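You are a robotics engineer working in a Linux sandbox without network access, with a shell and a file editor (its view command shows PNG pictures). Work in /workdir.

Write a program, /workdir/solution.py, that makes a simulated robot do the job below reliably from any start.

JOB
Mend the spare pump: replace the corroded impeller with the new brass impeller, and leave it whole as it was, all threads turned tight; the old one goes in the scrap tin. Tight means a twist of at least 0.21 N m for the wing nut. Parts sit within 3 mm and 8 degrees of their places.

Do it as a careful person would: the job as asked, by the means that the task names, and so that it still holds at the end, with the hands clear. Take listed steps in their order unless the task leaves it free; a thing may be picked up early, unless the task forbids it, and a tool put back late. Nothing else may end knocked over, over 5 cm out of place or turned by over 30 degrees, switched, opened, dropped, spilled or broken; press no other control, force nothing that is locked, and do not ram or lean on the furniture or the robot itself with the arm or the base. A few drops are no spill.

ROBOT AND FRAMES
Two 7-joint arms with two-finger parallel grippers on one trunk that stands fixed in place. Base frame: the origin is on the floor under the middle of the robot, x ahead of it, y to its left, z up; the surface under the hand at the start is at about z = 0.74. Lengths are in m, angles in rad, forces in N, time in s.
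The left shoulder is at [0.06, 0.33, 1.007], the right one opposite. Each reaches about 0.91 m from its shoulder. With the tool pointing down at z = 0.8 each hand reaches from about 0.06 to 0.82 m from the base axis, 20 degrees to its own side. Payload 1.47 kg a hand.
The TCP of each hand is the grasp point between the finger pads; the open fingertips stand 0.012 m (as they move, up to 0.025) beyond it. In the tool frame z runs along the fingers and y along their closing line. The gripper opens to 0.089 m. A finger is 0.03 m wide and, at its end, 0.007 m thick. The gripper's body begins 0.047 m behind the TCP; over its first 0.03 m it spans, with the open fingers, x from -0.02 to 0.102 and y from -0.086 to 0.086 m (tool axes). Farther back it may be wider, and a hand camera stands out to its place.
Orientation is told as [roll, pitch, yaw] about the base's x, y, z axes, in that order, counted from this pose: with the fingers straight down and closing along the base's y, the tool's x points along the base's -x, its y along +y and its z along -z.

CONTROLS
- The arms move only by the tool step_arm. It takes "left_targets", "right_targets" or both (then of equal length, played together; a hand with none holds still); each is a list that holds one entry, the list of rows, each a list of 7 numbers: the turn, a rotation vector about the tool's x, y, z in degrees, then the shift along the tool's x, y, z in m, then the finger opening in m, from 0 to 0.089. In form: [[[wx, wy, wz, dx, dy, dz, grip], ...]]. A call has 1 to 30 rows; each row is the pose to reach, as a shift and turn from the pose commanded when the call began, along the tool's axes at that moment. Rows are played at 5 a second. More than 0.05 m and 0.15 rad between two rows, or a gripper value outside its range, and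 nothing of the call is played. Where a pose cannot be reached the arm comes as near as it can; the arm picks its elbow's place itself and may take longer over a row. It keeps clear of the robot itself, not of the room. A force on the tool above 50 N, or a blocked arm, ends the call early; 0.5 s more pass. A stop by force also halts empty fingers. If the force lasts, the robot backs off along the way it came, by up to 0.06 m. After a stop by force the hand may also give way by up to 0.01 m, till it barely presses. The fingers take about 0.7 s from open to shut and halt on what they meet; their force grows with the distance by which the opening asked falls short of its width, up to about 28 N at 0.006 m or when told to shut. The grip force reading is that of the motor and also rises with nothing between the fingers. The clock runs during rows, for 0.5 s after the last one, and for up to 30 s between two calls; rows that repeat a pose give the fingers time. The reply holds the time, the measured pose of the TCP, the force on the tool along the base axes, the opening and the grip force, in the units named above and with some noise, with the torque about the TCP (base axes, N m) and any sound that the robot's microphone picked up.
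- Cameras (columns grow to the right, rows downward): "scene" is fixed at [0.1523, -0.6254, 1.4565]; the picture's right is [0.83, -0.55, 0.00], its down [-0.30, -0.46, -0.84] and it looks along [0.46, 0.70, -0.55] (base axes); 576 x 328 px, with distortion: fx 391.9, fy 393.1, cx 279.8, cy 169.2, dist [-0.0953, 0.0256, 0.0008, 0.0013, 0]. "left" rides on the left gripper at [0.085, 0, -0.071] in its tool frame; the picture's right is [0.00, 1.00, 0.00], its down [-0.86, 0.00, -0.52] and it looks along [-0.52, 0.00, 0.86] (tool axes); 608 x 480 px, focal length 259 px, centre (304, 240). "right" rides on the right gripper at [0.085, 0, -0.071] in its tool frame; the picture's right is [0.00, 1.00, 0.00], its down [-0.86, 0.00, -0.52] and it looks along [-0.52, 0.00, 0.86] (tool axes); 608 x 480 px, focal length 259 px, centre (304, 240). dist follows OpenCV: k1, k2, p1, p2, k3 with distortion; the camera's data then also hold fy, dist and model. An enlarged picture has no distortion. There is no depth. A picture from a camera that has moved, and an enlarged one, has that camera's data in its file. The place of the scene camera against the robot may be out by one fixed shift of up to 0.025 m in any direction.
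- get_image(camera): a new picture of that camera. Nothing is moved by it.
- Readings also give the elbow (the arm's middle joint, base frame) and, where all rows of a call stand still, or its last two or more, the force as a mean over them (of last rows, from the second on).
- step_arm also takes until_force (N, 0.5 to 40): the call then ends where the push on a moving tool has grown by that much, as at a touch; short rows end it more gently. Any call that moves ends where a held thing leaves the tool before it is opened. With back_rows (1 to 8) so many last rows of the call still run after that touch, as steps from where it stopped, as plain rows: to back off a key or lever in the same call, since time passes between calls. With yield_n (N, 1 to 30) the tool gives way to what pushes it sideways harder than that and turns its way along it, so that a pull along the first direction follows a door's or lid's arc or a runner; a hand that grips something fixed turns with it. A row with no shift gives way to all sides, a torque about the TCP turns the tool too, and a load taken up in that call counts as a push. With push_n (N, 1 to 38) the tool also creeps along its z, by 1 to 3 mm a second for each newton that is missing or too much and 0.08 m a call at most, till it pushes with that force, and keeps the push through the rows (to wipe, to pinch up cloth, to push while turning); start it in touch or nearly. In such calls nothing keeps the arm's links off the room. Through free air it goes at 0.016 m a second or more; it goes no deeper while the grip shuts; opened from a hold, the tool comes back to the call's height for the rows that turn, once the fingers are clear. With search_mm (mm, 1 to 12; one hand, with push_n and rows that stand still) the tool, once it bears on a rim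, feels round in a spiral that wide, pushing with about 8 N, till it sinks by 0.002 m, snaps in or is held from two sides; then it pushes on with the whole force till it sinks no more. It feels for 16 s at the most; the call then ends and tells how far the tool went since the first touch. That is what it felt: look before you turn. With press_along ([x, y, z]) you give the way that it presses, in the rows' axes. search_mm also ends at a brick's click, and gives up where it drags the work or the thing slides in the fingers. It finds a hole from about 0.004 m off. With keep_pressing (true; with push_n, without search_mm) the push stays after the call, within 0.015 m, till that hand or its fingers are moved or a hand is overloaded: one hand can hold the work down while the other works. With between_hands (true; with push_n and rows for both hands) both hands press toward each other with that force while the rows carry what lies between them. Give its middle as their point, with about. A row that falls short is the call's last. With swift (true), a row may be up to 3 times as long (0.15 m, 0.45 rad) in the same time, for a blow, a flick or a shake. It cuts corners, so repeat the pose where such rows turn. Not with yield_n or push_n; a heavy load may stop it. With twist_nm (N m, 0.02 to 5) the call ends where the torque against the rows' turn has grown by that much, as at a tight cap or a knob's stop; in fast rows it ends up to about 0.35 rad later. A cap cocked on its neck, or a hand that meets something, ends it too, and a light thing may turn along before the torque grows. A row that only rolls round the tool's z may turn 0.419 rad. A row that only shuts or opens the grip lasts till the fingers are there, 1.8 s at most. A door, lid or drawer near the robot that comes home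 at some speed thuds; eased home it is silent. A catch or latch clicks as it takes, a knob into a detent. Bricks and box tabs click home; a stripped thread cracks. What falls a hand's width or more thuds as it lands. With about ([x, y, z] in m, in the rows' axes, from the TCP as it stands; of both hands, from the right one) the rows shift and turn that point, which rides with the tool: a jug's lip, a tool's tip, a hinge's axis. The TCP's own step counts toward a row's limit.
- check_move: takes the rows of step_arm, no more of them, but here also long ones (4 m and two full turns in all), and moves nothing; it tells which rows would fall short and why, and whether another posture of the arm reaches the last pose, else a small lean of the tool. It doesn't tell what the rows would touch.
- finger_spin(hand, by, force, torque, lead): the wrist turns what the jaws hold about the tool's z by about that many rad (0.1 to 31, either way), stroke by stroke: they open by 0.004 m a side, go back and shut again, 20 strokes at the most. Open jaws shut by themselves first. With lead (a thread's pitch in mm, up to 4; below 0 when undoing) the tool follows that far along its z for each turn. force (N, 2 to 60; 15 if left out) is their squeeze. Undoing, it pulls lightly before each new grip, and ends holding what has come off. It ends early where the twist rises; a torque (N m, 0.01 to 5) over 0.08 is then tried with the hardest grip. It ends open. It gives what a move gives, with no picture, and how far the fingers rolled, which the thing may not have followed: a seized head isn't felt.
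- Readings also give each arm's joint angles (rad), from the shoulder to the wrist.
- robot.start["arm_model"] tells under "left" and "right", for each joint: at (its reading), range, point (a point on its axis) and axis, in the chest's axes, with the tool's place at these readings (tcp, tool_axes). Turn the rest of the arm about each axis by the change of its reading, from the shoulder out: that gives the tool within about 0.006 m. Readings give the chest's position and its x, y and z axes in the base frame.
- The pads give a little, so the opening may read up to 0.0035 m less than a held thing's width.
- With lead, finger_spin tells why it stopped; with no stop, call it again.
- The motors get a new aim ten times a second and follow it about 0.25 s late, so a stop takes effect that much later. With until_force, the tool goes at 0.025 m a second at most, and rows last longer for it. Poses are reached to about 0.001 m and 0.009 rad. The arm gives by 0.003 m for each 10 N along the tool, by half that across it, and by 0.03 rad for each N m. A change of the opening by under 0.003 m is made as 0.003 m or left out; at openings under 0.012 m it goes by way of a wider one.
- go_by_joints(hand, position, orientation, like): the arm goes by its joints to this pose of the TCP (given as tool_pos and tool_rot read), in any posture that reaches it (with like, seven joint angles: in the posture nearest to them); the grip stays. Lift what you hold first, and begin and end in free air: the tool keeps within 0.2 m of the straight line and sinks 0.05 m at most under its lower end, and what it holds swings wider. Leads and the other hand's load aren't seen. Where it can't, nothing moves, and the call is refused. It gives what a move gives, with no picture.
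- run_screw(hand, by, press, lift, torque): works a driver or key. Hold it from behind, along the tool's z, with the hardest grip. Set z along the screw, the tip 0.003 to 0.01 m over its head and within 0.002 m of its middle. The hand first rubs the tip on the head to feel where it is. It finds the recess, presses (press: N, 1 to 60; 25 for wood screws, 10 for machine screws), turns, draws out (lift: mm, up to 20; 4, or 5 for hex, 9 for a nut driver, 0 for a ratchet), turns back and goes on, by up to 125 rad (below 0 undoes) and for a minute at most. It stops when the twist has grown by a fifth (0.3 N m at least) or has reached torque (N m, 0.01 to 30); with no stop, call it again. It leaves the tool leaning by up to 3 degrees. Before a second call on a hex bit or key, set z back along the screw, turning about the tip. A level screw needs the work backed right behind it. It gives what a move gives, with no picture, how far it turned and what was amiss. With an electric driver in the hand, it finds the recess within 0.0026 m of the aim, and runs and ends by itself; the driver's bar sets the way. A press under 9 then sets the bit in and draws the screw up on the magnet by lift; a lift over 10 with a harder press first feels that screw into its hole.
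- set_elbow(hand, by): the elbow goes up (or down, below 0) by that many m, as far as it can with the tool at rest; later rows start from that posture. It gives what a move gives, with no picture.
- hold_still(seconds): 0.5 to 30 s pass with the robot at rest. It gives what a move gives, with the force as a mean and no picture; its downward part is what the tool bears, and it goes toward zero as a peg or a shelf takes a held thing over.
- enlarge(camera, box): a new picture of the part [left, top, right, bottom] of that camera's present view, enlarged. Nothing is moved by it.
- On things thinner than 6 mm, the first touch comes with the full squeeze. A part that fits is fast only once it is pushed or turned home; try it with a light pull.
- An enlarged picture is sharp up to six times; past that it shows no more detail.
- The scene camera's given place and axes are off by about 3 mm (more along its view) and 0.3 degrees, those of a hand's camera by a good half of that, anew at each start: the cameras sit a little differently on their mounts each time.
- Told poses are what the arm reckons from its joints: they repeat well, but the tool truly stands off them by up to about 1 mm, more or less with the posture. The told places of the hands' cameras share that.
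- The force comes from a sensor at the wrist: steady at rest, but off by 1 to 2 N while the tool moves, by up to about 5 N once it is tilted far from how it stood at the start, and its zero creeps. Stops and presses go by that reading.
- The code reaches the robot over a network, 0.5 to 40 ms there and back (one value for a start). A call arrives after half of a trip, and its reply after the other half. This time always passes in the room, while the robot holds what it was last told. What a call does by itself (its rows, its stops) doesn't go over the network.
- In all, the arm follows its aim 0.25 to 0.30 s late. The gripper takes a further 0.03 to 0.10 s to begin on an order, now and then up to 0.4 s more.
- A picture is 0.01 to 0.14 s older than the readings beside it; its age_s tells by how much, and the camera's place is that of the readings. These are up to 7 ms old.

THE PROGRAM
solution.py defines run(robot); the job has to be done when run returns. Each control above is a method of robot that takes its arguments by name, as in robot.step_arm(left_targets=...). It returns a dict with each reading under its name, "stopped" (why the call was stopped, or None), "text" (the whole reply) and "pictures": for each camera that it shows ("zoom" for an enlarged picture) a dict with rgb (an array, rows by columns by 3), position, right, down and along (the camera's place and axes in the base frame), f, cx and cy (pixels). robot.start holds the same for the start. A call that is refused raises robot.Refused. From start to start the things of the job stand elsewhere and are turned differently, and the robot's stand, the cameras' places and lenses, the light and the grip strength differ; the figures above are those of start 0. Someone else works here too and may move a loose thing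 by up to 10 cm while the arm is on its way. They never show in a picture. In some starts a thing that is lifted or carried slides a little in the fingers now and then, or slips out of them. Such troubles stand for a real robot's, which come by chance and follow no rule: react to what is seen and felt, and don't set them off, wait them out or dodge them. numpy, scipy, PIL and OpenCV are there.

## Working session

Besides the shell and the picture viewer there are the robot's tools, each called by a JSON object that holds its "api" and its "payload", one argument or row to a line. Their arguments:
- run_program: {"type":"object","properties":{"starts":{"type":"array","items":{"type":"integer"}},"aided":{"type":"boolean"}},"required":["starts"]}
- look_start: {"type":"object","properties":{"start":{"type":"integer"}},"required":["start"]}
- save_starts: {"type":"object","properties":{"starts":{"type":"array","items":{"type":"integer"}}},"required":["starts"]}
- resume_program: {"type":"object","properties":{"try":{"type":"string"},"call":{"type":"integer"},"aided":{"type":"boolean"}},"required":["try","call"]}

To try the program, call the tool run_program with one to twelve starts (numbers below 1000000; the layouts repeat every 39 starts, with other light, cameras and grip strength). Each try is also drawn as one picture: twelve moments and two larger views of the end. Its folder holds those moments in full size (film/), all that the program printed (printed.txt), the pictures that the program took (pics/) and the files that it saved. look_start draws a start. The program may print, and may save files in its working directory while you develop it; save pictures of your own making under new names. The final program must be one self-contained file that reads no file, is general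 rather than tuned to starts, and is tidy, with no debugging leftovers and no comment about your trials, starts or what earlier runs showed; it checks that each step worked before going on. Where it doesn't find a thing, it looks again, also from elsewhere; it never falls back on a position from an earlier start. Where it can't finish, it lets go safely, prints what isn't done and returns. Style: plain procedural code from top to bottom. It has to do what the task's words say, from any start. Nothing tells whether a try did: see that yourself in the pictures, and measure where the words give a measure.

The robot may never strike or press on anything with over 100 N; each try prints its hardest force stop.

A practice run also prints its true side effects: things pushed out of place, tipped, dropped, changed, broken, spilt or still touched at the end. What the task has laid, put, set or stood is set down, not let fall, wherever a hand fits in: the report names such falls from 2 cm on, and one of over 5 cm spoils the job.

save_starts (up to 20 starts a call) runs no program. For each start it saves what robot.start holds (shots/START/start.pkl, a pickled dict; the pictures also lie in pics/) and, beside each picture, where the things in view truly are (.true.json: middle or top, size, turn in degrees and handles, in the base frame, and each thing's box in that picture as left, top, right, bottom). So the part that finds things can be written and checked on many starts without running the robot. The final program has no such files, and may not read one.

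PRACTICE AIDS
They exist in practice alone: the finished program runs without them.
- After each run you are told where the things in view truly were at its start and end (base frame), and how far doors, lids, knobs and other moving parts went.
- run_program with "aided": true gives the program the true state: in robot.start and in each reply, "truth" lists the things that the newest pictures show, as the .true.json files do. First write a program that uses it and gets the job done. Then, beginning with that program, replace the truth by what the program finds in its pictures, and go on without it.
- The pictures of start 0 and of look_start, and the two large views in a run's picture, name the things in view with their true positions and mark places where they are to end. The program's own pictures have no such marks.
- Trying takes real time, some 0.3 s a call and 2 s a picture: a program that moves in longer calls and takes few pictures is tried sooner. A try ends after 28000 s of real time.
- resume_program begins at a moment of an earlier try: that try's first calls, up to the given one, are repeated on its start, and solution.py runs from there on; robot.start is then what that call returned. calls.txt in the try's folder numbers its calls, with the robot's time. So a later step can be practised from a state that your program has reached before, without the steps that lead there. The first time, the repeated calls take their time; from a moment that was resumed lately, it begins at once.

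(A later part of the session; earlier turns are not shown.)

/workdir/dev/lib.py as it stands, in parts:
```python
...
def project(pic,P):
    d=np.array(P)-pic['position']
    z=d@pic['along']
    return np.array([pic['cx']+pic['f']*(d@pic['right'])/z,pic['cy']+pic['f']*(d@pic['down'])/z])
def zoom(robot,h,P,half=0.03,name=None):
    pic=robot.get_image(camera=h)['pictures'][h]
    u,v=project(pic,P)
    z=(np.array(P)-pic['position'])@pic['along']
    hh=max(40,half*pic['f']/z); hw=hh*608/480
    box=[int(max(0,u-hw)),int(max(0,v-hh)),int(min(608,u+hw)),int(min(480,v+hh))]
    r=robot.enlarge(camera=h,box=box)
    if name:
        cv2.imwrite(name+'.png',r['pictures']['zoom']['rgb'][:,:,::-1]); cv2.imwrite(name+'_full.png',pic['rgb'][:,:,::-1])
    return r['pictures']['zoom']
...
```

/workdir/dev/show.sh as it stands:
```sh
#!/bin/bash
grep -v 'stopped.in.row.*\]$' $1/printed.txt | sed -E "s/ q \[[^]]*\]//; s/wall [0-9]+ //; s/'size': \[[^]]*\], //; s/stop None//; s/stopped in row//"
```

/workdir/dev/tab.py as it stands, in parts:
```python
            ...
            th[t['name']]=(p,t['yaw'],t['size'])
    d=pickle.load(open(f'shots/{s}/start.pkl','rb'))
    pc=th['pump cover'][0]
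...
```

```bash
cd /workdir; dev/show.sh runs/012_start5 | cut -c1-210 | grep -vE "turned ([3-9]|10) |0\.75\]"
```

```text
   fine 1.07 mm 0.0056
   fine 0.54 mm 0.0043
   fine 0.51 mm 0.0043
shut t 350.8 [0.4717, 0.1597, 0.7839] [-0.003, -0.007, 1.566] F [0.2, -0.9, 0.0] M [0.02, -0.13, 0.02] w 0.0419 28.0 
   fine 2.11 mm 0.0090
   fine 0.49 mm 0.0055
   fine 0.42 mm 0.0077
over t 357.6 [0.6305, 0.1013, 0.9343] [-0.005, 0.0, 1.565] F [0.0, -0.2, -2.5] M [0.04, 0.02, 0.02] w 0.0419 28.3 
lower t 359.4 [0.6302, 0.1011, 0.9294] [-0.004, -0.003, 1.565] F [-0.4, -0.2, -1.3] M [0.05, -0.02, 0.02] w 0.0419 27.4 stop touch
   fine 0.33 mm 0.0059
over t 360.6 [0.6331, 0.0999, 0.9337] [0.005, 0.0, 1.574] F [0.0, -0.3, -2.5] M [0.03, 0.01, 0.02] w 0.0419 28.0 
lower t 362.1 [0.6336, 0.0992, 0.9297] [0.005, 0.002, 1.574] F [0.0, -0.3, -1.8] M [0.03, -0.02, 0.03] w 0.0419 27.6 stop touch
search t 368.8 [0.6311, 0.0989, 0.9084] [0.003, -0.005, 1.569] F [-0.5, 0.1, -1.1] M [0.05, -0.05, 0.04] w 0.0419 27.7 stop  2 (left hand): it sank and bears again, or is held from two sides; the commanded pose
      ['the left tool went since the first touch: [-0.0028, -0.0002, -0.0213]']
      truth {'name': 'pump cover', 'centre': [0.619, 0.1, 0.886], 'yaw': -90.0, 'tilt': 0, 'foot_top_z': [0.866, 0.906]}
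   fine 0.64 mm 0.0043
   fine 0.90 mm 0.0047
   fine 0.94 mm 0.0034
shut t 380.8 [0.4799, 0.2996, 0.7772] [-0.002, 0.002, -3.142] F [-0.2, -0.2, 0.5] M [0.04, 0.02, 0.02] w 0.004 26.0 
   fine 0.95 mm 0.0081
   fine 0.82 mm 0.0059
   fine 0.52 mm 0.0094
over t 388.9 [0.5697, 0.1007, 0.9283] [-0.005, -0.007, -1.567] F [0.0, -0.3, -0.3] M [0.04, 0.01, 0.02] w 0.004 25.2 
lower t 391.1 [0.57, 0.1005, 0.9232] [-0.005, -0.007, -1.566] F [0.0, -0.2, 0.4] M [0.05, 0.0, 0.02] w 0.004 26.3 stop touch
search t 394.7 [0.5679, 0.0997, 0.9174] [0.0, -0.005, -1.567] F [0.1, -0.6, 0.4] M [0.03, 0.0, 0.02] w 0.004 25.9 stop  2 (left hand): it sank and bears again, or is held from two sides; the commanded pose is n
      ['the left tool went since the first touch: [-0.002, -0.0009, -0.0059]']
      truth {'name': 'wing nut', 'centre': [0.568, 0.1, 0.89], 'yaw': 90.0, 'tilt': 0, 'foot_top_z': [0.88, 0.899]}
turned 0 t 396.9 [0.568, 0.1004, 0.9165] [0.0, 0.0, 1.572] F [-2.9, 2.9, 4.3] M [-0.04, 0.04, 0.04] w 0.004 25.9 
pull t 397.8 [0.5679, 0.1004, 0.9165] [0.0, 0.0, 1.576] F [-0.1, 2.4, -3.5] M [0.07, 0.0, 0.0] w 0.004 26.0 
turned 1 t 405.3 [0.5682, 0.1002, 0.9158] [0.002, -0.001, 1.571] F [-3.0, 2.7, 2.8] M [0.04, 0.02, 0.04] w 0.004 25.9 
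turned 2 t 411.8 [0.568, 0.1002, 0.9158] [0.001, 0.002, 1.573] F [-1.6, 1.1, 2.7] M [0.1, 0.05, 0.03] w 0.004 26.3 
turned 11 t 467.4 [0.5681, 0.1001, 0.9117] [-0.003, 0.002, 1.574] F [-0.9, 0.3, 3.2] M [0.24, 0.02, 0.11] w 0.004 26.0 
turned 12 t 472.2 [0.568, 0.0994, 0.9114] [0.002, -0.005, -1.733] F [0.4, -0.7, 0.2] M [0.02, 0.01, -0.12] w 0.004 25.8 stop  2 (left hand): the torque grew by the amount asked; the commanded pose is now the me
tight t 473.4 [0.568, 0.0995, 0.9114] [0.002, -0.005, -1.775] F [0.0, -0.5, 0.1] M [0.04, 0.03, 0.12] w 0.004 26.1 
tight t 474.5 [0.568, 0.0994, 0.9114] [0.002, -0.005, -1.828] F [-0.3, -0.1, 0.1] M [0.04, 0.03, 0.2] w 0.004 25.9 
tight t 475.6 [0.568, 0.0994, 0.9114] [0.002, -0.003, -1.882] F [-0.1, -0.5, 0.1] M [0.21, -0.02, 0.17] w 0.004 26.2 
tight t 476.8 [0.568, 0.0994, 0.9114] [0.002, -0.003, -1.928] F [-0.2, -0.5, 0.4] M [0.21, -0.02, 0.22] w 0.004 26.0 
tight t 477.9 [0.568, 0.0994, 0.9114] [0.0, -0.004, -1.981] F [0.0, -0.6, 0.2] M [0.11, -0.02, 0.22] w 0.0043 26.1 
tight t 479.1 [0.5679, 0.0994, 0.9114] [0.0, -0.004, -2.037] F [-0.5, -0.8, 0.6] M [0.17, -0.04, 0.31] w 0.0043 25.5 
tight t 480.2 [0.5679, 0.0994, 0.9114] [0.0, -0.003, -2.086] F [-0.2, -1.3, 0.2] M [0.19, -0.03, 0.28] w 0.0043 25.8 
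tight t 481.4 [0.5679, 0.0995, 0.9114] [0.0, -0.004, -2.138] F [0.2, 0.7, 0.3] M [-0.25, 0.17, 0.43] w 0.0043 25.8 
      truth {'name': 'wing nut', 'centre': [0.568, 0.1, 0.884], 'yaw': 58.0, 'tilt': 0, 'foot_top_z': [0.874, 0.893]}
   fine 2.39 mm 0.0088
   fine 0.67 mm 0.0020
   fine 0.90 mm 0.0020
shut t 492.1 [0.5299, 0.2989, 0.7773] [0.003, -0.005, -3.141] F [0.2, -0.6, 0.9] M [0.04, 0.03, 0.01] w 0.004 26.1 
   fine 0.82 mm 0.0061
   fine 0.58 mm 0.0102
   fine 0.85 mm 0.0090
over t 500.2 [0.661, 0.1551, 0.9274] [-0.003, -0.007, -1.566] F [0.0, -0.3, -0.1] M [0.05, 0.01, 0.01] w 0.004 25.5 
lower t 503.1 [0.6612, 0.1543, 0.9174] [-0.003, -0.007, -1.566] F [-0.2, -0.7, 0.3] M [0.02, 0.02, 0.03] w 0.004 25.3 stop touch
      truth {'name': 'wing nut', 'centre': [0.661, 0.154, 0.89], 'yaw': 90.0, 'tilt': 0, 'foot_top_z': [0.88, 0.899]}
      truth {'name': 'wing nut', 'centre': [0.568, 0.1, 0.884], 'yaw': 58.0, 'tilt': 0, 'foot_top_z': [0.874, 0.893]}
turned 0 t 505.2 [0.6611, 0.1535, 0.9169] [0.002, 0.007, 1.574] F [1.9, -2.8, 2.1] M [0.27, 0.0, 0.03] w 0.004 26.0 
pull t 506.2 [0.6611, 0.1536, 0.9169] [0.001, 0.011, 1.574] F [3.8, -3.1, -1.7] M [0.25, -0.08, 0.03] w 0.004 26.1 
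back t 509.1 [0.6613, 0.1546, 0.9175] [0.0, -0.011, -1.56] F [-0.2, -0.9, 0.7] M [0.01, 0.02, 0.02] w 0.004 26.0 
turned 1 t 511.4 [0.6609, 0.1534, 0.9169] [0.001, 0.007, 1.573] F [1.6, -3.0, 2.2] M [0.12, -0.03, 0.04] w 0.004 26.3 
pull t 512.3 [0.6609, 0.1534, 0.917] [0.005, 0.009, 1.571] F [3.7, -2.9, -1.9] M [0.05, -0.09, 0.04] w 0.004 25.9 
back t 515.3 [0.6613, 0.1547, 0.9176] [-0.003, -0.011, -1.557] F [0.0, -0.6, 0.1] M [0.02, 0.04, 0.02] w 0.004 25.9 
turned 2 t 517.5 [0.6611, 0.1535, 0.917] [0.004, 0.005, 1.575] F [1.4, -2.5, 2.5] M [0.29, 0.03, 0.01] w 0.004 26.1 
pull t 518.4 [0.6611, 0.1535, 0.9171] [0.004, 0.009, 1.574] F [4.1, -3.0, -2.0] M [0.14, -0.05, 0.02] w 0.004 25.3 
back t 521.3 [0.6611, 0.1547, 0.9175] [-0.002, -0.012, -1.557] F [-0.5, -1.2, 0.9] M [0.04, 0.02, 0.02] w 0.004 25.9 
pull t 524.4 [0.661, 0.1536, 0.9171] [0.0, 0.007, 1.572] F [3.7, -2.8, -2.2] M [0.06, -0.09, 0.02] w 0.004 25.7 
turned 11 t 574.5 [0.661, 0.1539, 0.9125] [0.0, 0.0, 1.572] F [-0.4, -1.1, 2.5] M [0.24, 0.03, 0.02] w 0.004 26.0 
turned 12 t 580.6 [0.6611, 0.1535, 0.9124] [0.003, 0.002, 1.571] F [1.2, -2.5, 2.4] M [0.28, 0.01, 0.04] w 0.004 25.3 
turned 13 t 586.7 [0.661, 0.1534, 0.9117] [0.002, 0.006, 1.576] F [1.0, -2.3, 2.3] M [0.25, 0.02, 0.01] w 0.004 25.6 
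turned 14 t 592.8 [0.661, 0.153, 0.912] [0.0, 0.004, 1.569] F [-0.2, -0.9, 4.0] M [0.27, 0.05, 0.05] w 0.004 25.9 
turned 15 t 597.8 [0.6615, 0.1544, 0.9112] [0.0, -0.009, -1.918] F [0.0, 0.7, -0.1] M [-0.17, 0.1, -0.05] w 0.004 26.2 stop  3 (left hand): the torque grew by the amount asked; the commanded pose is now the mea
tight t 598.9 [0.6615, 0.1544, 0.9111] [-0.002, -0.009, -1.967] F [0.1, -0.3, 0.2] M [0.05, 0.0, 0.1] w 0.004 26.0 
tight t 600.0 [0.6616, 0.1544, 0.9111] [0.0, -0.008, -2.021] F [0.4, 0.3, 0.1] M [-0.04, 0.05, 0.14] w 0.004 26.0 
tight t 601.2 [0.6616, 0.1544, 0.9111] [0.0, -0.009, -2.068] F [-0.7, -0.3, 0.5] M [-0.07, 0.06, 0.15] w 0.004 26.2 
tight t 602.4 [0.6616, 0.1544, 0.9111] [0.0, -0.009, -2.122] F [0.4, -0.9, 0.1] M [0.24, -0.11, 0.16] w 0.004 25.6 
tight t 603.5 [0.6616, 0.1543, 0.9111] [0.0, -0.007, -2.169] F [1.6, 0.8, 0.0] M [-0.14, 0.1, 0.23] w 0.004 26.2 
tight t 604.6 [0.6617, 0.1543, 0.9111] [0.002, -0.009, -2.224] F [0.3, 0.3, 0.1] M [-0.2, 0.18, 0.26] w 0.0043 25.8 
tight t 605.8 [0.6617, 0.1543, 0.9111] [0.002, -0.009, -2.276] F [-0.6, -0.2, 0.8] M [-0.16, 0.17, 0.28] w 0.0043 25.9 
tight t 607.0 [0.6617, 0.1543, 0.9111] [0.003, -0.009, -2.328] F [-1.2, -0.5, 0.8] M [-0.11, 0.12, 0.33] w 0.0043 26.1 
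tight t 608.1 [0.6617, 0.1543, 0.9111] [0.004, -0.009, -2.379] F [1.3, 0.3, 0.0] M [-0.2, 0.22, 0.37] w 0.0043 26.4 
tight t 609.2 [0.6617, 0.1543, 0.9111] [0.004, -0.009, -2.429] F [-1.6, -0.6, 1.0] M [0.14, -0.1, 0.39] w 0.0043 25.8 
tight t 610.4 [0.6617, 0.1543, 0.9111] [0.005, -0.009, -2.478] F [-0.6, 0.0, 1.0] M [-0.19, 0.18, 0.4] w 0.0043 26.2 
tight t 611.5 [0.6617, 0.1542, 0.9111] [0.005, -0.008, -2.531] F [2.3, -0.3, 0.1] M [-0.14, 0.11, 0.49] w 0.0043 25.9 
tight t 612.7 [0.6618, 0.1542, 0.9111] [0.007, -0.009, -2.585] F [-1.2, -0.4, 1.2] M [-0.11, 0.19, 0.51] w 0.0043 26.2 
tight t 613.8 [0.6618, 0.1542, 0.9111] [0.007, -0.009, -2.632] F [0.4, -0.6, 0.2] M [0.17, -0.21, 0.58] w 0.0043 26.3 
tight t 615.0 [0.6618, 0.1542, 0.9111] [0.007, -0.008, -2.683] F [-1.7, -0.6, 1.1] M [-0.01, 0.05, 0.63] w 0.0049 26.4 
tight t 616.1 [0.6619, 0.1542, 0.9111] [0.009, -0.008, -2.738] F [-0.6, -0.8, 0.2] M [0.1, -0.18, 0.67] w 0.0049 26.5 
tight t 617.3 [0.6619, 0.1541, 0.9112] [0.009, -0.009, -2.787] F [-0.3, -0.8, 0.1] M [0.1, -0.17, 0.7] w 0.0052 26.6 
tight t 618.4 [0.6619, 0.1541, 0.9112] [0.01, -0.008, -2.841] F [1.8, -0.8, 0.2] M [-0.08, 0.13, 0.73] w 0.0056 26.8 
tight t 619.6 [0.6619, 0.1541, 0.9112] [0.011, -0.009, -2.889] F [-1.5, -1.0, 0.9] M [0.09, -0.16, 0.76] w 0.0059 27.3 
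tight t 620.7 [0.662, 0.1541, 0.9112] [0.009, -0.009, -2.943] F [1.6, -0.7, 0.0] M [-0.01, -0.06, 0.78] w 0.0065 27.5 
tight t 621.9 [0.662, 0.1541, 0.9112] [0.01, -0.007, -2.997] F [2.4, -2.2, 0.3] M [-0.14, 0.2, 0.81] w 0.0076 27.9 
      truth {'name': 'wing nut', 'centre': [0.661, 0.154, 0.884], 'yaw': 15.0, 'tilt': 0, 'foot_top_z': [0.874, 0.893]}
      truth {'name': 'wing nut', 'centre': [0.568, 0.1, 0.884], 'yaw': 58.0, 'tilt': 0, 'foot_top_z': [0.874, 0.893]}
```

```bash
cd /workdir
cat > dev/ortho.py <<'E'
import pickle,numpy as np,cv2,json
def ortho(pic,z=0.74,res=0.004):
    xs=np.arange(1.2,0.1,-res); ys=np.arange(0.85,-0.6,-res)
    P=np.stack([*np.meshgrid(xs,ys,indexing='ij')],-1); P=np.dstack([P,np.full(P.shape[:2],z)])
    d=P-pic['position']; w=np.maximum(d@pic['along'],1e-3)
    u=pic['cx']+pic['f']*(d@pic['right'])/w; v=pic['cy']+pic['f']*(d@pic['down'])/w
    return cv2.remap(pic['rgb'],u.astype('f4'),v.astype('f4'),cv2.INTER_LINEAR)[:,:,::-1].copy()
ims=[]
for s in [2,6,7,12,13,14,16,18,20,23,25,29,31,32,34,37,38,19,11,27]:
    d=pickle.load(open(f'shots/{s}/start.pkl','rb'))
    i=ortho(d['pictures']['left']); cv2.putText(i,str(s),(4,14),0,0.5,(0,0,255),2)
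    for x in (0.3,0.5,0.7,0.9): cv2.line(i,(0,int((1.2-x)/.004)),(8,int((1.2-x)/.004)),(0,0,255),1)
    for y in (-.4,-.2,0,.2,.4,.6): cv2.line(i,(int((.85-y)/.004),268),(int((.85-y)/.004),275),(0,0,255),1+(y==0))
    ims.append(i)
cv2.imwrite('dev/a.png',np.vstack([np.hstack(ims[i:i+5]) for i in range(0,20,5)]))
print([(round(pickle.load(open(f'shots/{s}/start.pkl','rb'))['left_joint angles'][6],1),round(pickle.load(open(f'shots/{s}/start.pkl','rb'))['right_joint angles'][6],1)) for s in range(39)])
print({tuple(np.round(pickle.load(open(f'shots/{s}/start.pkl','rb'))['left_tool_rot'],1)) for s in range(39)})
E
python3 dev/ortho.py
```

```text
[(-2.2, -2.5), (-2.5, -2.5), (2.6, -2.4), (-2.4, -2.5), (-2.4, -2.5), (-2.4, -2.4), (-2.3, -2.4), (-2.4, -2.5), (-2.8, -2.5), (-2.4, -2.5), (-2.4, -2.5), (-2.4, -2.4), (2.8, -2.4), (-2.6, -2.6), (2.4, -2.4), (-2.4, -2.5), (-2.4, -2.4), (-2.2, -2.5), (-2.5, -2.4), (-2.6, -2.5), (-2.4, -2.4), (-2.6, -2.5), (-2.6, -2.5), (-2.4, -2.5), (-2.4, -2.5), (-2.4, -2.5), (-2.5, -2.4), (-2.4, -2.5), (-2.4, -2.5), (-2.4, -2.5), (-2.5, -2.3), (-2.4, -2.4), (2.4, -2.5), (-2.6, -2.5), (-2.5, -2.4), (-2.7, -2.5), (-2.7, -2.5), (-2.6, -2.5), (-2.5, -2.5)]
{(np.float64(0.0), np.float64(-0.0), np.float64(-0.0))}
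```

View /workdir/dev/a.png

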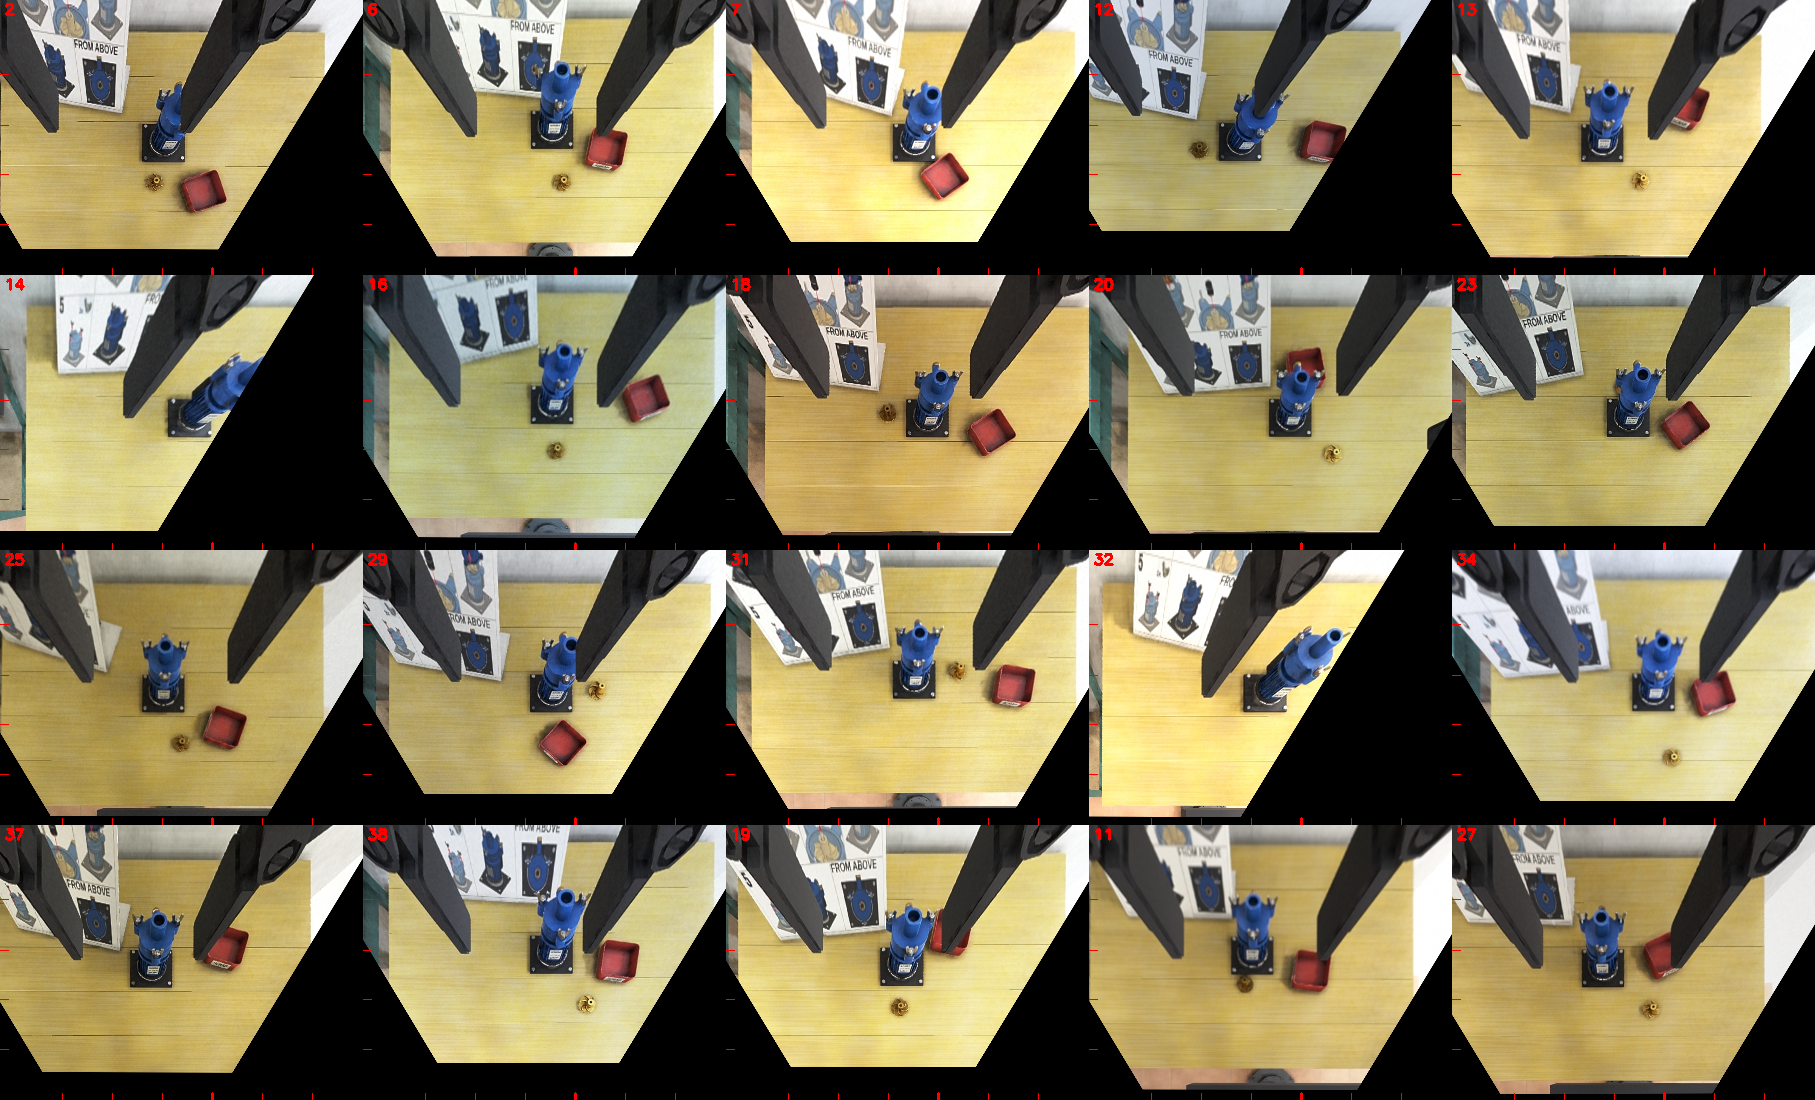

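```bash
cd /workdir
cat > dev/p1.py <<'E'
"""Mend the spare pump: swap the corroded impeller for the brass one and close the pump again.

A hand's pose is written as six numbers: the point between the shut fingertips (x, y, z), the
lean of the tool away from the vertical (a rotation vector's x and y) and its unwrapped yaw.
"""
from types import SimpleNamespace

import cv2
import numpy as np
from scipy.optimize import least_squares
from scipy.spatial.transform import Rotation

# The robot.
HANDS = ("left", "right")
UP = np.array([0.0, 0.0, 1.0])
TOOL_DOWN = np.diag([-1.0, 1.0, -1.0])
TIP = 0.025                              # shut fingertips beyond the TCP
CAMERA = np.array([0.085, 0.0, -0.096])  # a hand's camera from its fingertips, tool axes
WRIST_BACK, WRIST_SIDE = 0.272, 0.076    # the wrist's centre from the fingertips
STRETCH = 0.643                          # longest usable span from shoulder to wrist
CRUISE = 0.21                            # fingertips' height over the table when travelling

W = SimpleNamespace()                    # all that the robot knows about itself and the room


class Trouble(Exception):
    """A step did not work."""


class Dropped(Trouble):
    """The held part has left the fingers."""


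# ---------------------------------------------------------------- geometry

def heading(angle):
    return np.array([np.cos(angle), np.sin(angle), 0.0])


def bearing(vector):
    return np.arctan2(vector[1], vector[0])


def wrap(angle, period=2 * np.pi):
    return (angle + period / 2) % period - period / 2


def apart(a, b):
    return float(np.hypot(a[0] - b[0], a[1] - b[1]))


def about_z(angle):
    return Rotation.from_rotvec(angle * UP).as_matrix()


def axes(pose):
    return Rotation.from_rotvec([pose[3], pose[4], 0.0]).as_matrix() @ about_z(pose[5]) @ TOOL_DOWN


def pose_at(point, height, yaw, pitch=0.0):
    """A pose at a height over the table; pitch turns the fingers toward the camera's side."""
    return np.array([point[0], point[1], W.table + height,
                     -pitch * np.sin(yaw), pitch * np.cos(yaw), yaw])


def raised(pose, by):
    return pose + [0.0, 0.0, by, 0.0, 0.0, 0.0]


def turned(pose, by):
    return pose + [0.0, 0.0, 0.0, 0.0, 0.0, by]


def stretch(hand, pose):
    along = axes(pose)[:, 2]
    span = pose[:3] - WRIST_BACK * along - W.shoulder[hand]
    return np.hypot(span @ along, np.linalg.norm(np.cross(span, along)) - WRIST_SIDE)


def within_reach(hand, pose, limit=STRETCH):
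    """The pose, leaned outward by as little as the arm needs to get there."""
    pose = np.array(pose)
    outward = heading(bearing(pose[:3] - W.shoulder[hand]) - np.pi / 2)[:2]
    for _ in range(250):
        if stretch(hand, pose) <= limit:
            break
        pose[3:5] += 0.004 * outward
    return pose


def easy_yaw(hand, point):
    """The yaw at which the wrist, over this point, is in the middle of its range."""
    now = measured(hand)
    roll = W.reply[hand + "_joint angles"][6] * W.roll_sense[hand]
    swing = bearing(point[:2] - W.shoulder[hand][:2]) - bearing(now[:3] - W.shoulder[hand])
    return now[5] - roll + swing


# ---------------------------------------------------------------- readings and moves

def measured(hand):
    tool = Rotation.from_euler("xyz", W.reply[hand + "_tool_rot"]).as_matrix() @ TOOL_DOWN
    axis = np.cross(-UP, tool[:, 2])
    lean = axis / np.sinc(np.arctan2(np.linalg.norm(axis), -tool[2, 2]) / np.pi)
    yaw = bearing((Rotation.from_rotvec(-lean).as_matrix() @ tool @ TOOL_DOWN)[:, 0])
    near = W.aim[hand][5]
    return np.r_[W.reply[hand + "_tool_pos"] + TIP * tool[:, 2], lean[:2], near + wrap(yaw - near)]


def height(hand):
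    return measured(hand)[2] - W.table


def width(hand):
    return W.reply[hand + "_grip_width"]


def push(hand):
    return W.reply[hand + "_force"][2]


def twist(hand):
    return W.reply[hand + "_moment"][2]


def heard(sound):
    return any(line.startswith("heard") and sound in line for line in W.reply["text"].splitlines())


def play(hand, poses, grips=None, **options):
    """One step_arm call through these poses. Returns why it stopped early, or None."""
    grips = grips or [W.grip[hand]] * len(poses)
    start = W.aim[hand]
    tool = axes(start)
    rows = []
    for pose, grip in zip(poses, grips):
        goal = axes(pose)
        turn = Rotation.from_matrix(tool.T @ goal).as_rotvec()
        if turn[2] * (pose[5] - start[5]) > np.pi:
            turn *= 1 - 2 * np.pi / np.linalg.norm(turn)
        shift = tool.T @ (pose[:3] - TIP * goal[:, 2] - start[:3] + TIP * tool[:, 2])
        rows.append([float(v) for v in (*np.degrees(turn), *shift, grip)])
    W.reply = W.robot.step_arm(**{hand + "_targets": [rows]}, **options)
    W.grip[hand] = grips[-1]
    stopped = W.reply["stopped"]
    W.aim[hand] = (start + poses[-1]) / 2 if stopped else np.array(poses[-1])
    if stopped and "on the row's line" in stopped:
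        way = poses[-1] - start
        W.aim[hand] = start + way * ((measured(hand) - start)[:3] @ way[:3]) / (way[:3] @ way[:3] + 1e-12)
    elif stopped or "push_n" in options:
        W.aim[hand] = measured(hand)
    if W.held[hand] and (width(hand) < 0.002 or "left the tool" in (stopped or "")):
        lost, W.held[hand] = W.held[hand], None
        W.place[lost] = np.r_[measured(hand)[:2], W.place[lost][2]]
        raise Dropped(f"the {lost} slipped out of the fingers")
    return stopped


def between(a, b, step=0.048, turn=0.14):
    """Evenly spaced poses from a (left out) to b."""
    angle = np.linalg.norm(b[3:5] - a[3:5]) + abs(b[5] - a[5])
    length = np.linalg.norm(b[:3] - a[:3]) + TIP * np.linalg.norm(b[3:5] - a[3:5])
    count = int(max(1, np.ceil(length / step), np.ceil(angle / turn)))
    return [a + (b - a) * k / count for k in range(1, count + 1)]


def move(hand, *waypoints, step=None, grip=None, rest=0):
    """Go through free air along straight lines; rest is a number of rows to stand still for."""
    step = step or (0.035 if W.held[hand] else 0.048)
    poses = [W.aim[hand]]
    for waypoint in waypoints:
        poses += between(poses[-1], waypoint, step)
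    poses = poses[1:] + [poses[-1]] * rest
    if grip is not None:
        W.grip[hand] = grip
    while poses:
        count = min(len(poses), 30)
        while abs(poses[count - 1][5] - W.aim[hand][5]) > 3.0:
            count -= 1
        stopped = play(hand, poses[:count])
        if stopped:
            raise Trouble(f"the {hand} arm was stopped on its way: {stopped}")
        poses = poses[count:]


def settle(hand, pose, tolerance=0.0006):
    """Correct the last millimetres in free air, by the arm's own reading."""
    for _ in range(3):
        error = measured(hand) - pose
        if np.linalg.norm(error[:3]) < tolerance and np.linalg.norm(error[3:]) < 0.009:
            return
        if np.linalg.norm(error[:3]) > 0.015 or np.linalg.norm(error[3:]) > 0.1:
            raise Trouble(f"the {hand} arm did not get to its pose")
        W.aim[hand] = W.aim[hand] + error * (1.0 if np.linalg.norm(error[:3]) > 0.0015 else 0.7)
        move(hand, pose, rest=2)


def travel(hand, pose, grip=None, exact=False):
    """Up to the cruising height, across, and down to the pose."""
    start = W.aim[hand]
    level = W.table + CRUISE
    route = []
    if apart(start, pose) > 0.015 or np.linalg.norm(pose[3:] - start[3:]) > 0.1:
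        route = [within_reach(hand, raised(end, level - end[2]))
                 for end in (start, pose) if end[2] < level - 0.001]
    move(hand, *route, pose, grip=grip, rest=2 if exact else 1)
    settle(hand, pose, 0.0006 if exact else 0.004)


def set_grip(hand, opening):
    play(hand, [W.aim[hand]], [opening])


def lower(hand, depth, force=4.0):
    """Go down by depth at the most. True if something was touched."""
    goal = raised(W.aim[hand], -depth)
    return bool(play(hand, between(W.aim[hand], goal, max(0.003, depth / 29)), until_force=force))


def retire(hand):
    """Take a hand up and to its own side, out of the other's way."""
    point = W.shoulder[hand] + [0.30, 0.05 * np.sign(W.shoulder[hand][1]), 0.0]
    if apart(W.aim[hand], point) > 0.02:
        easy = easy_yaw(hand, point)
        travel(hand, pose_at(point, 0.32, np.clip(W.aim[hand][5], easy - 2.3, easy + 2.3)))


def wake(robot):
    W.robot, W.reply = robot, robot.start
    W.table = 0.74
    W.aim = {hand: np.zeros(6) for hand in HANDS}
    W.aim = {hand: measured(hand) for hand in HANDS}
    W.grip = {hand: 0.089 for hand in HANDS}
    W.held = {hand: None for hand in HANDS}
    W.place = {}
    W.shoulder, W.roll_sense = {}, {}
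    for hand in HANDS:
        model = robot.start["arm_model"][hand]
        W.shoulder[hand] = robot.start["chest position"] + np.array(model["point"][0])
        W.roll_sense[hand] = -np.sign(np.dot(model["axis"][6], np.array(model["tool_axes"])[:, 2]))

E
cat > dev/c1.py <<'E'
import pickle, time
LOG=[]
def snap(hand,tag,point=None,half=0.03):
    if point is None:
        r=W.robot.get_image(camera=hand); pic=r['pictures'][hand]
    else:
        pose=measured(hand); T=axes(pose); c=pose[:3]+T@CAMERA
        d=T.T@(np.array(point)-c); z=d@[-0.52,0,0.854]; u=304+258.8*d[1]/z; v=240+258.8*(d@[-0.854,0,-0.52])/z
        hh=max(40,half*258.8/z*1.15); hw=hh*608/480
        r=W.robot.enlarge(camera=hand,box=[int(max(0,u-hw)),int(max(0,v-hh)),int(min(608,u+hw)),int(min(480,v+hh))]); pic=r['pictures']['zoom']
    LOG.append(dict(tag=tag,hand=hand,pic=pic,pose=measured(hand),truth=r.get('truth')))
    print(tag,np.round(measured(hand),4),np.round(measured(hand)-W.aim[hand],4),W.reply[hand+'_joint angles'],W.reply['time'])
def over(hand,xy,yaw,h=CRUISE):
    pose=pose_at(xy,h,yaw)
    for k in range(3):
        pose[:2]=np.array(xy[:2])-(axes(pose)@CAMERA)[:2]; pose[3:5]=0; pose=within_reach(hand,pose)
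    travel(hand,pose,grip=0.0)
def run(robot):
    wake(robot); h='left'
    th={}
    for t in robot.start['truth']: th[t['name']]=t.get('centre',t.get('top'))
    C=np.array(th['pump cover'])+[0.012,0,0]
    retire('right')
    travel(h,pose_at([0.45,0.12],0.36,0.0),grip=0.0); snap(h,'survey')
    e=easy_yaw(h,C); print('easy',e)
    for k,a in enumerate((-1.57,0,1.57)):
        over(h,C,e+a); snap(h,'pump%d'%k,C,0.085)
        if k==1: snap(h,'pumpfull')
    for n in ('brass impeller','scrap tin'):
        P=np.array(th[n]); 
        hh=min(HANDS,key=lambda x:apart(W.shoulder[x],P))
        if hh!=h: retire(h); h=hh
        b=bearing(P-W.shoulder[h])+np.pi; e=easy_yaw(h,P)
        over(h,P,e+wrap(b-e)); snap(h,n+' full'); snap(h,n,P,0.05 if n[0]=='b' else 0.1)
    pickle.dump(LOG,open('log.pkl','wb'))
E
cat dev/p1.py dev/c1.py > solution.py
```

```text
(no output)
```

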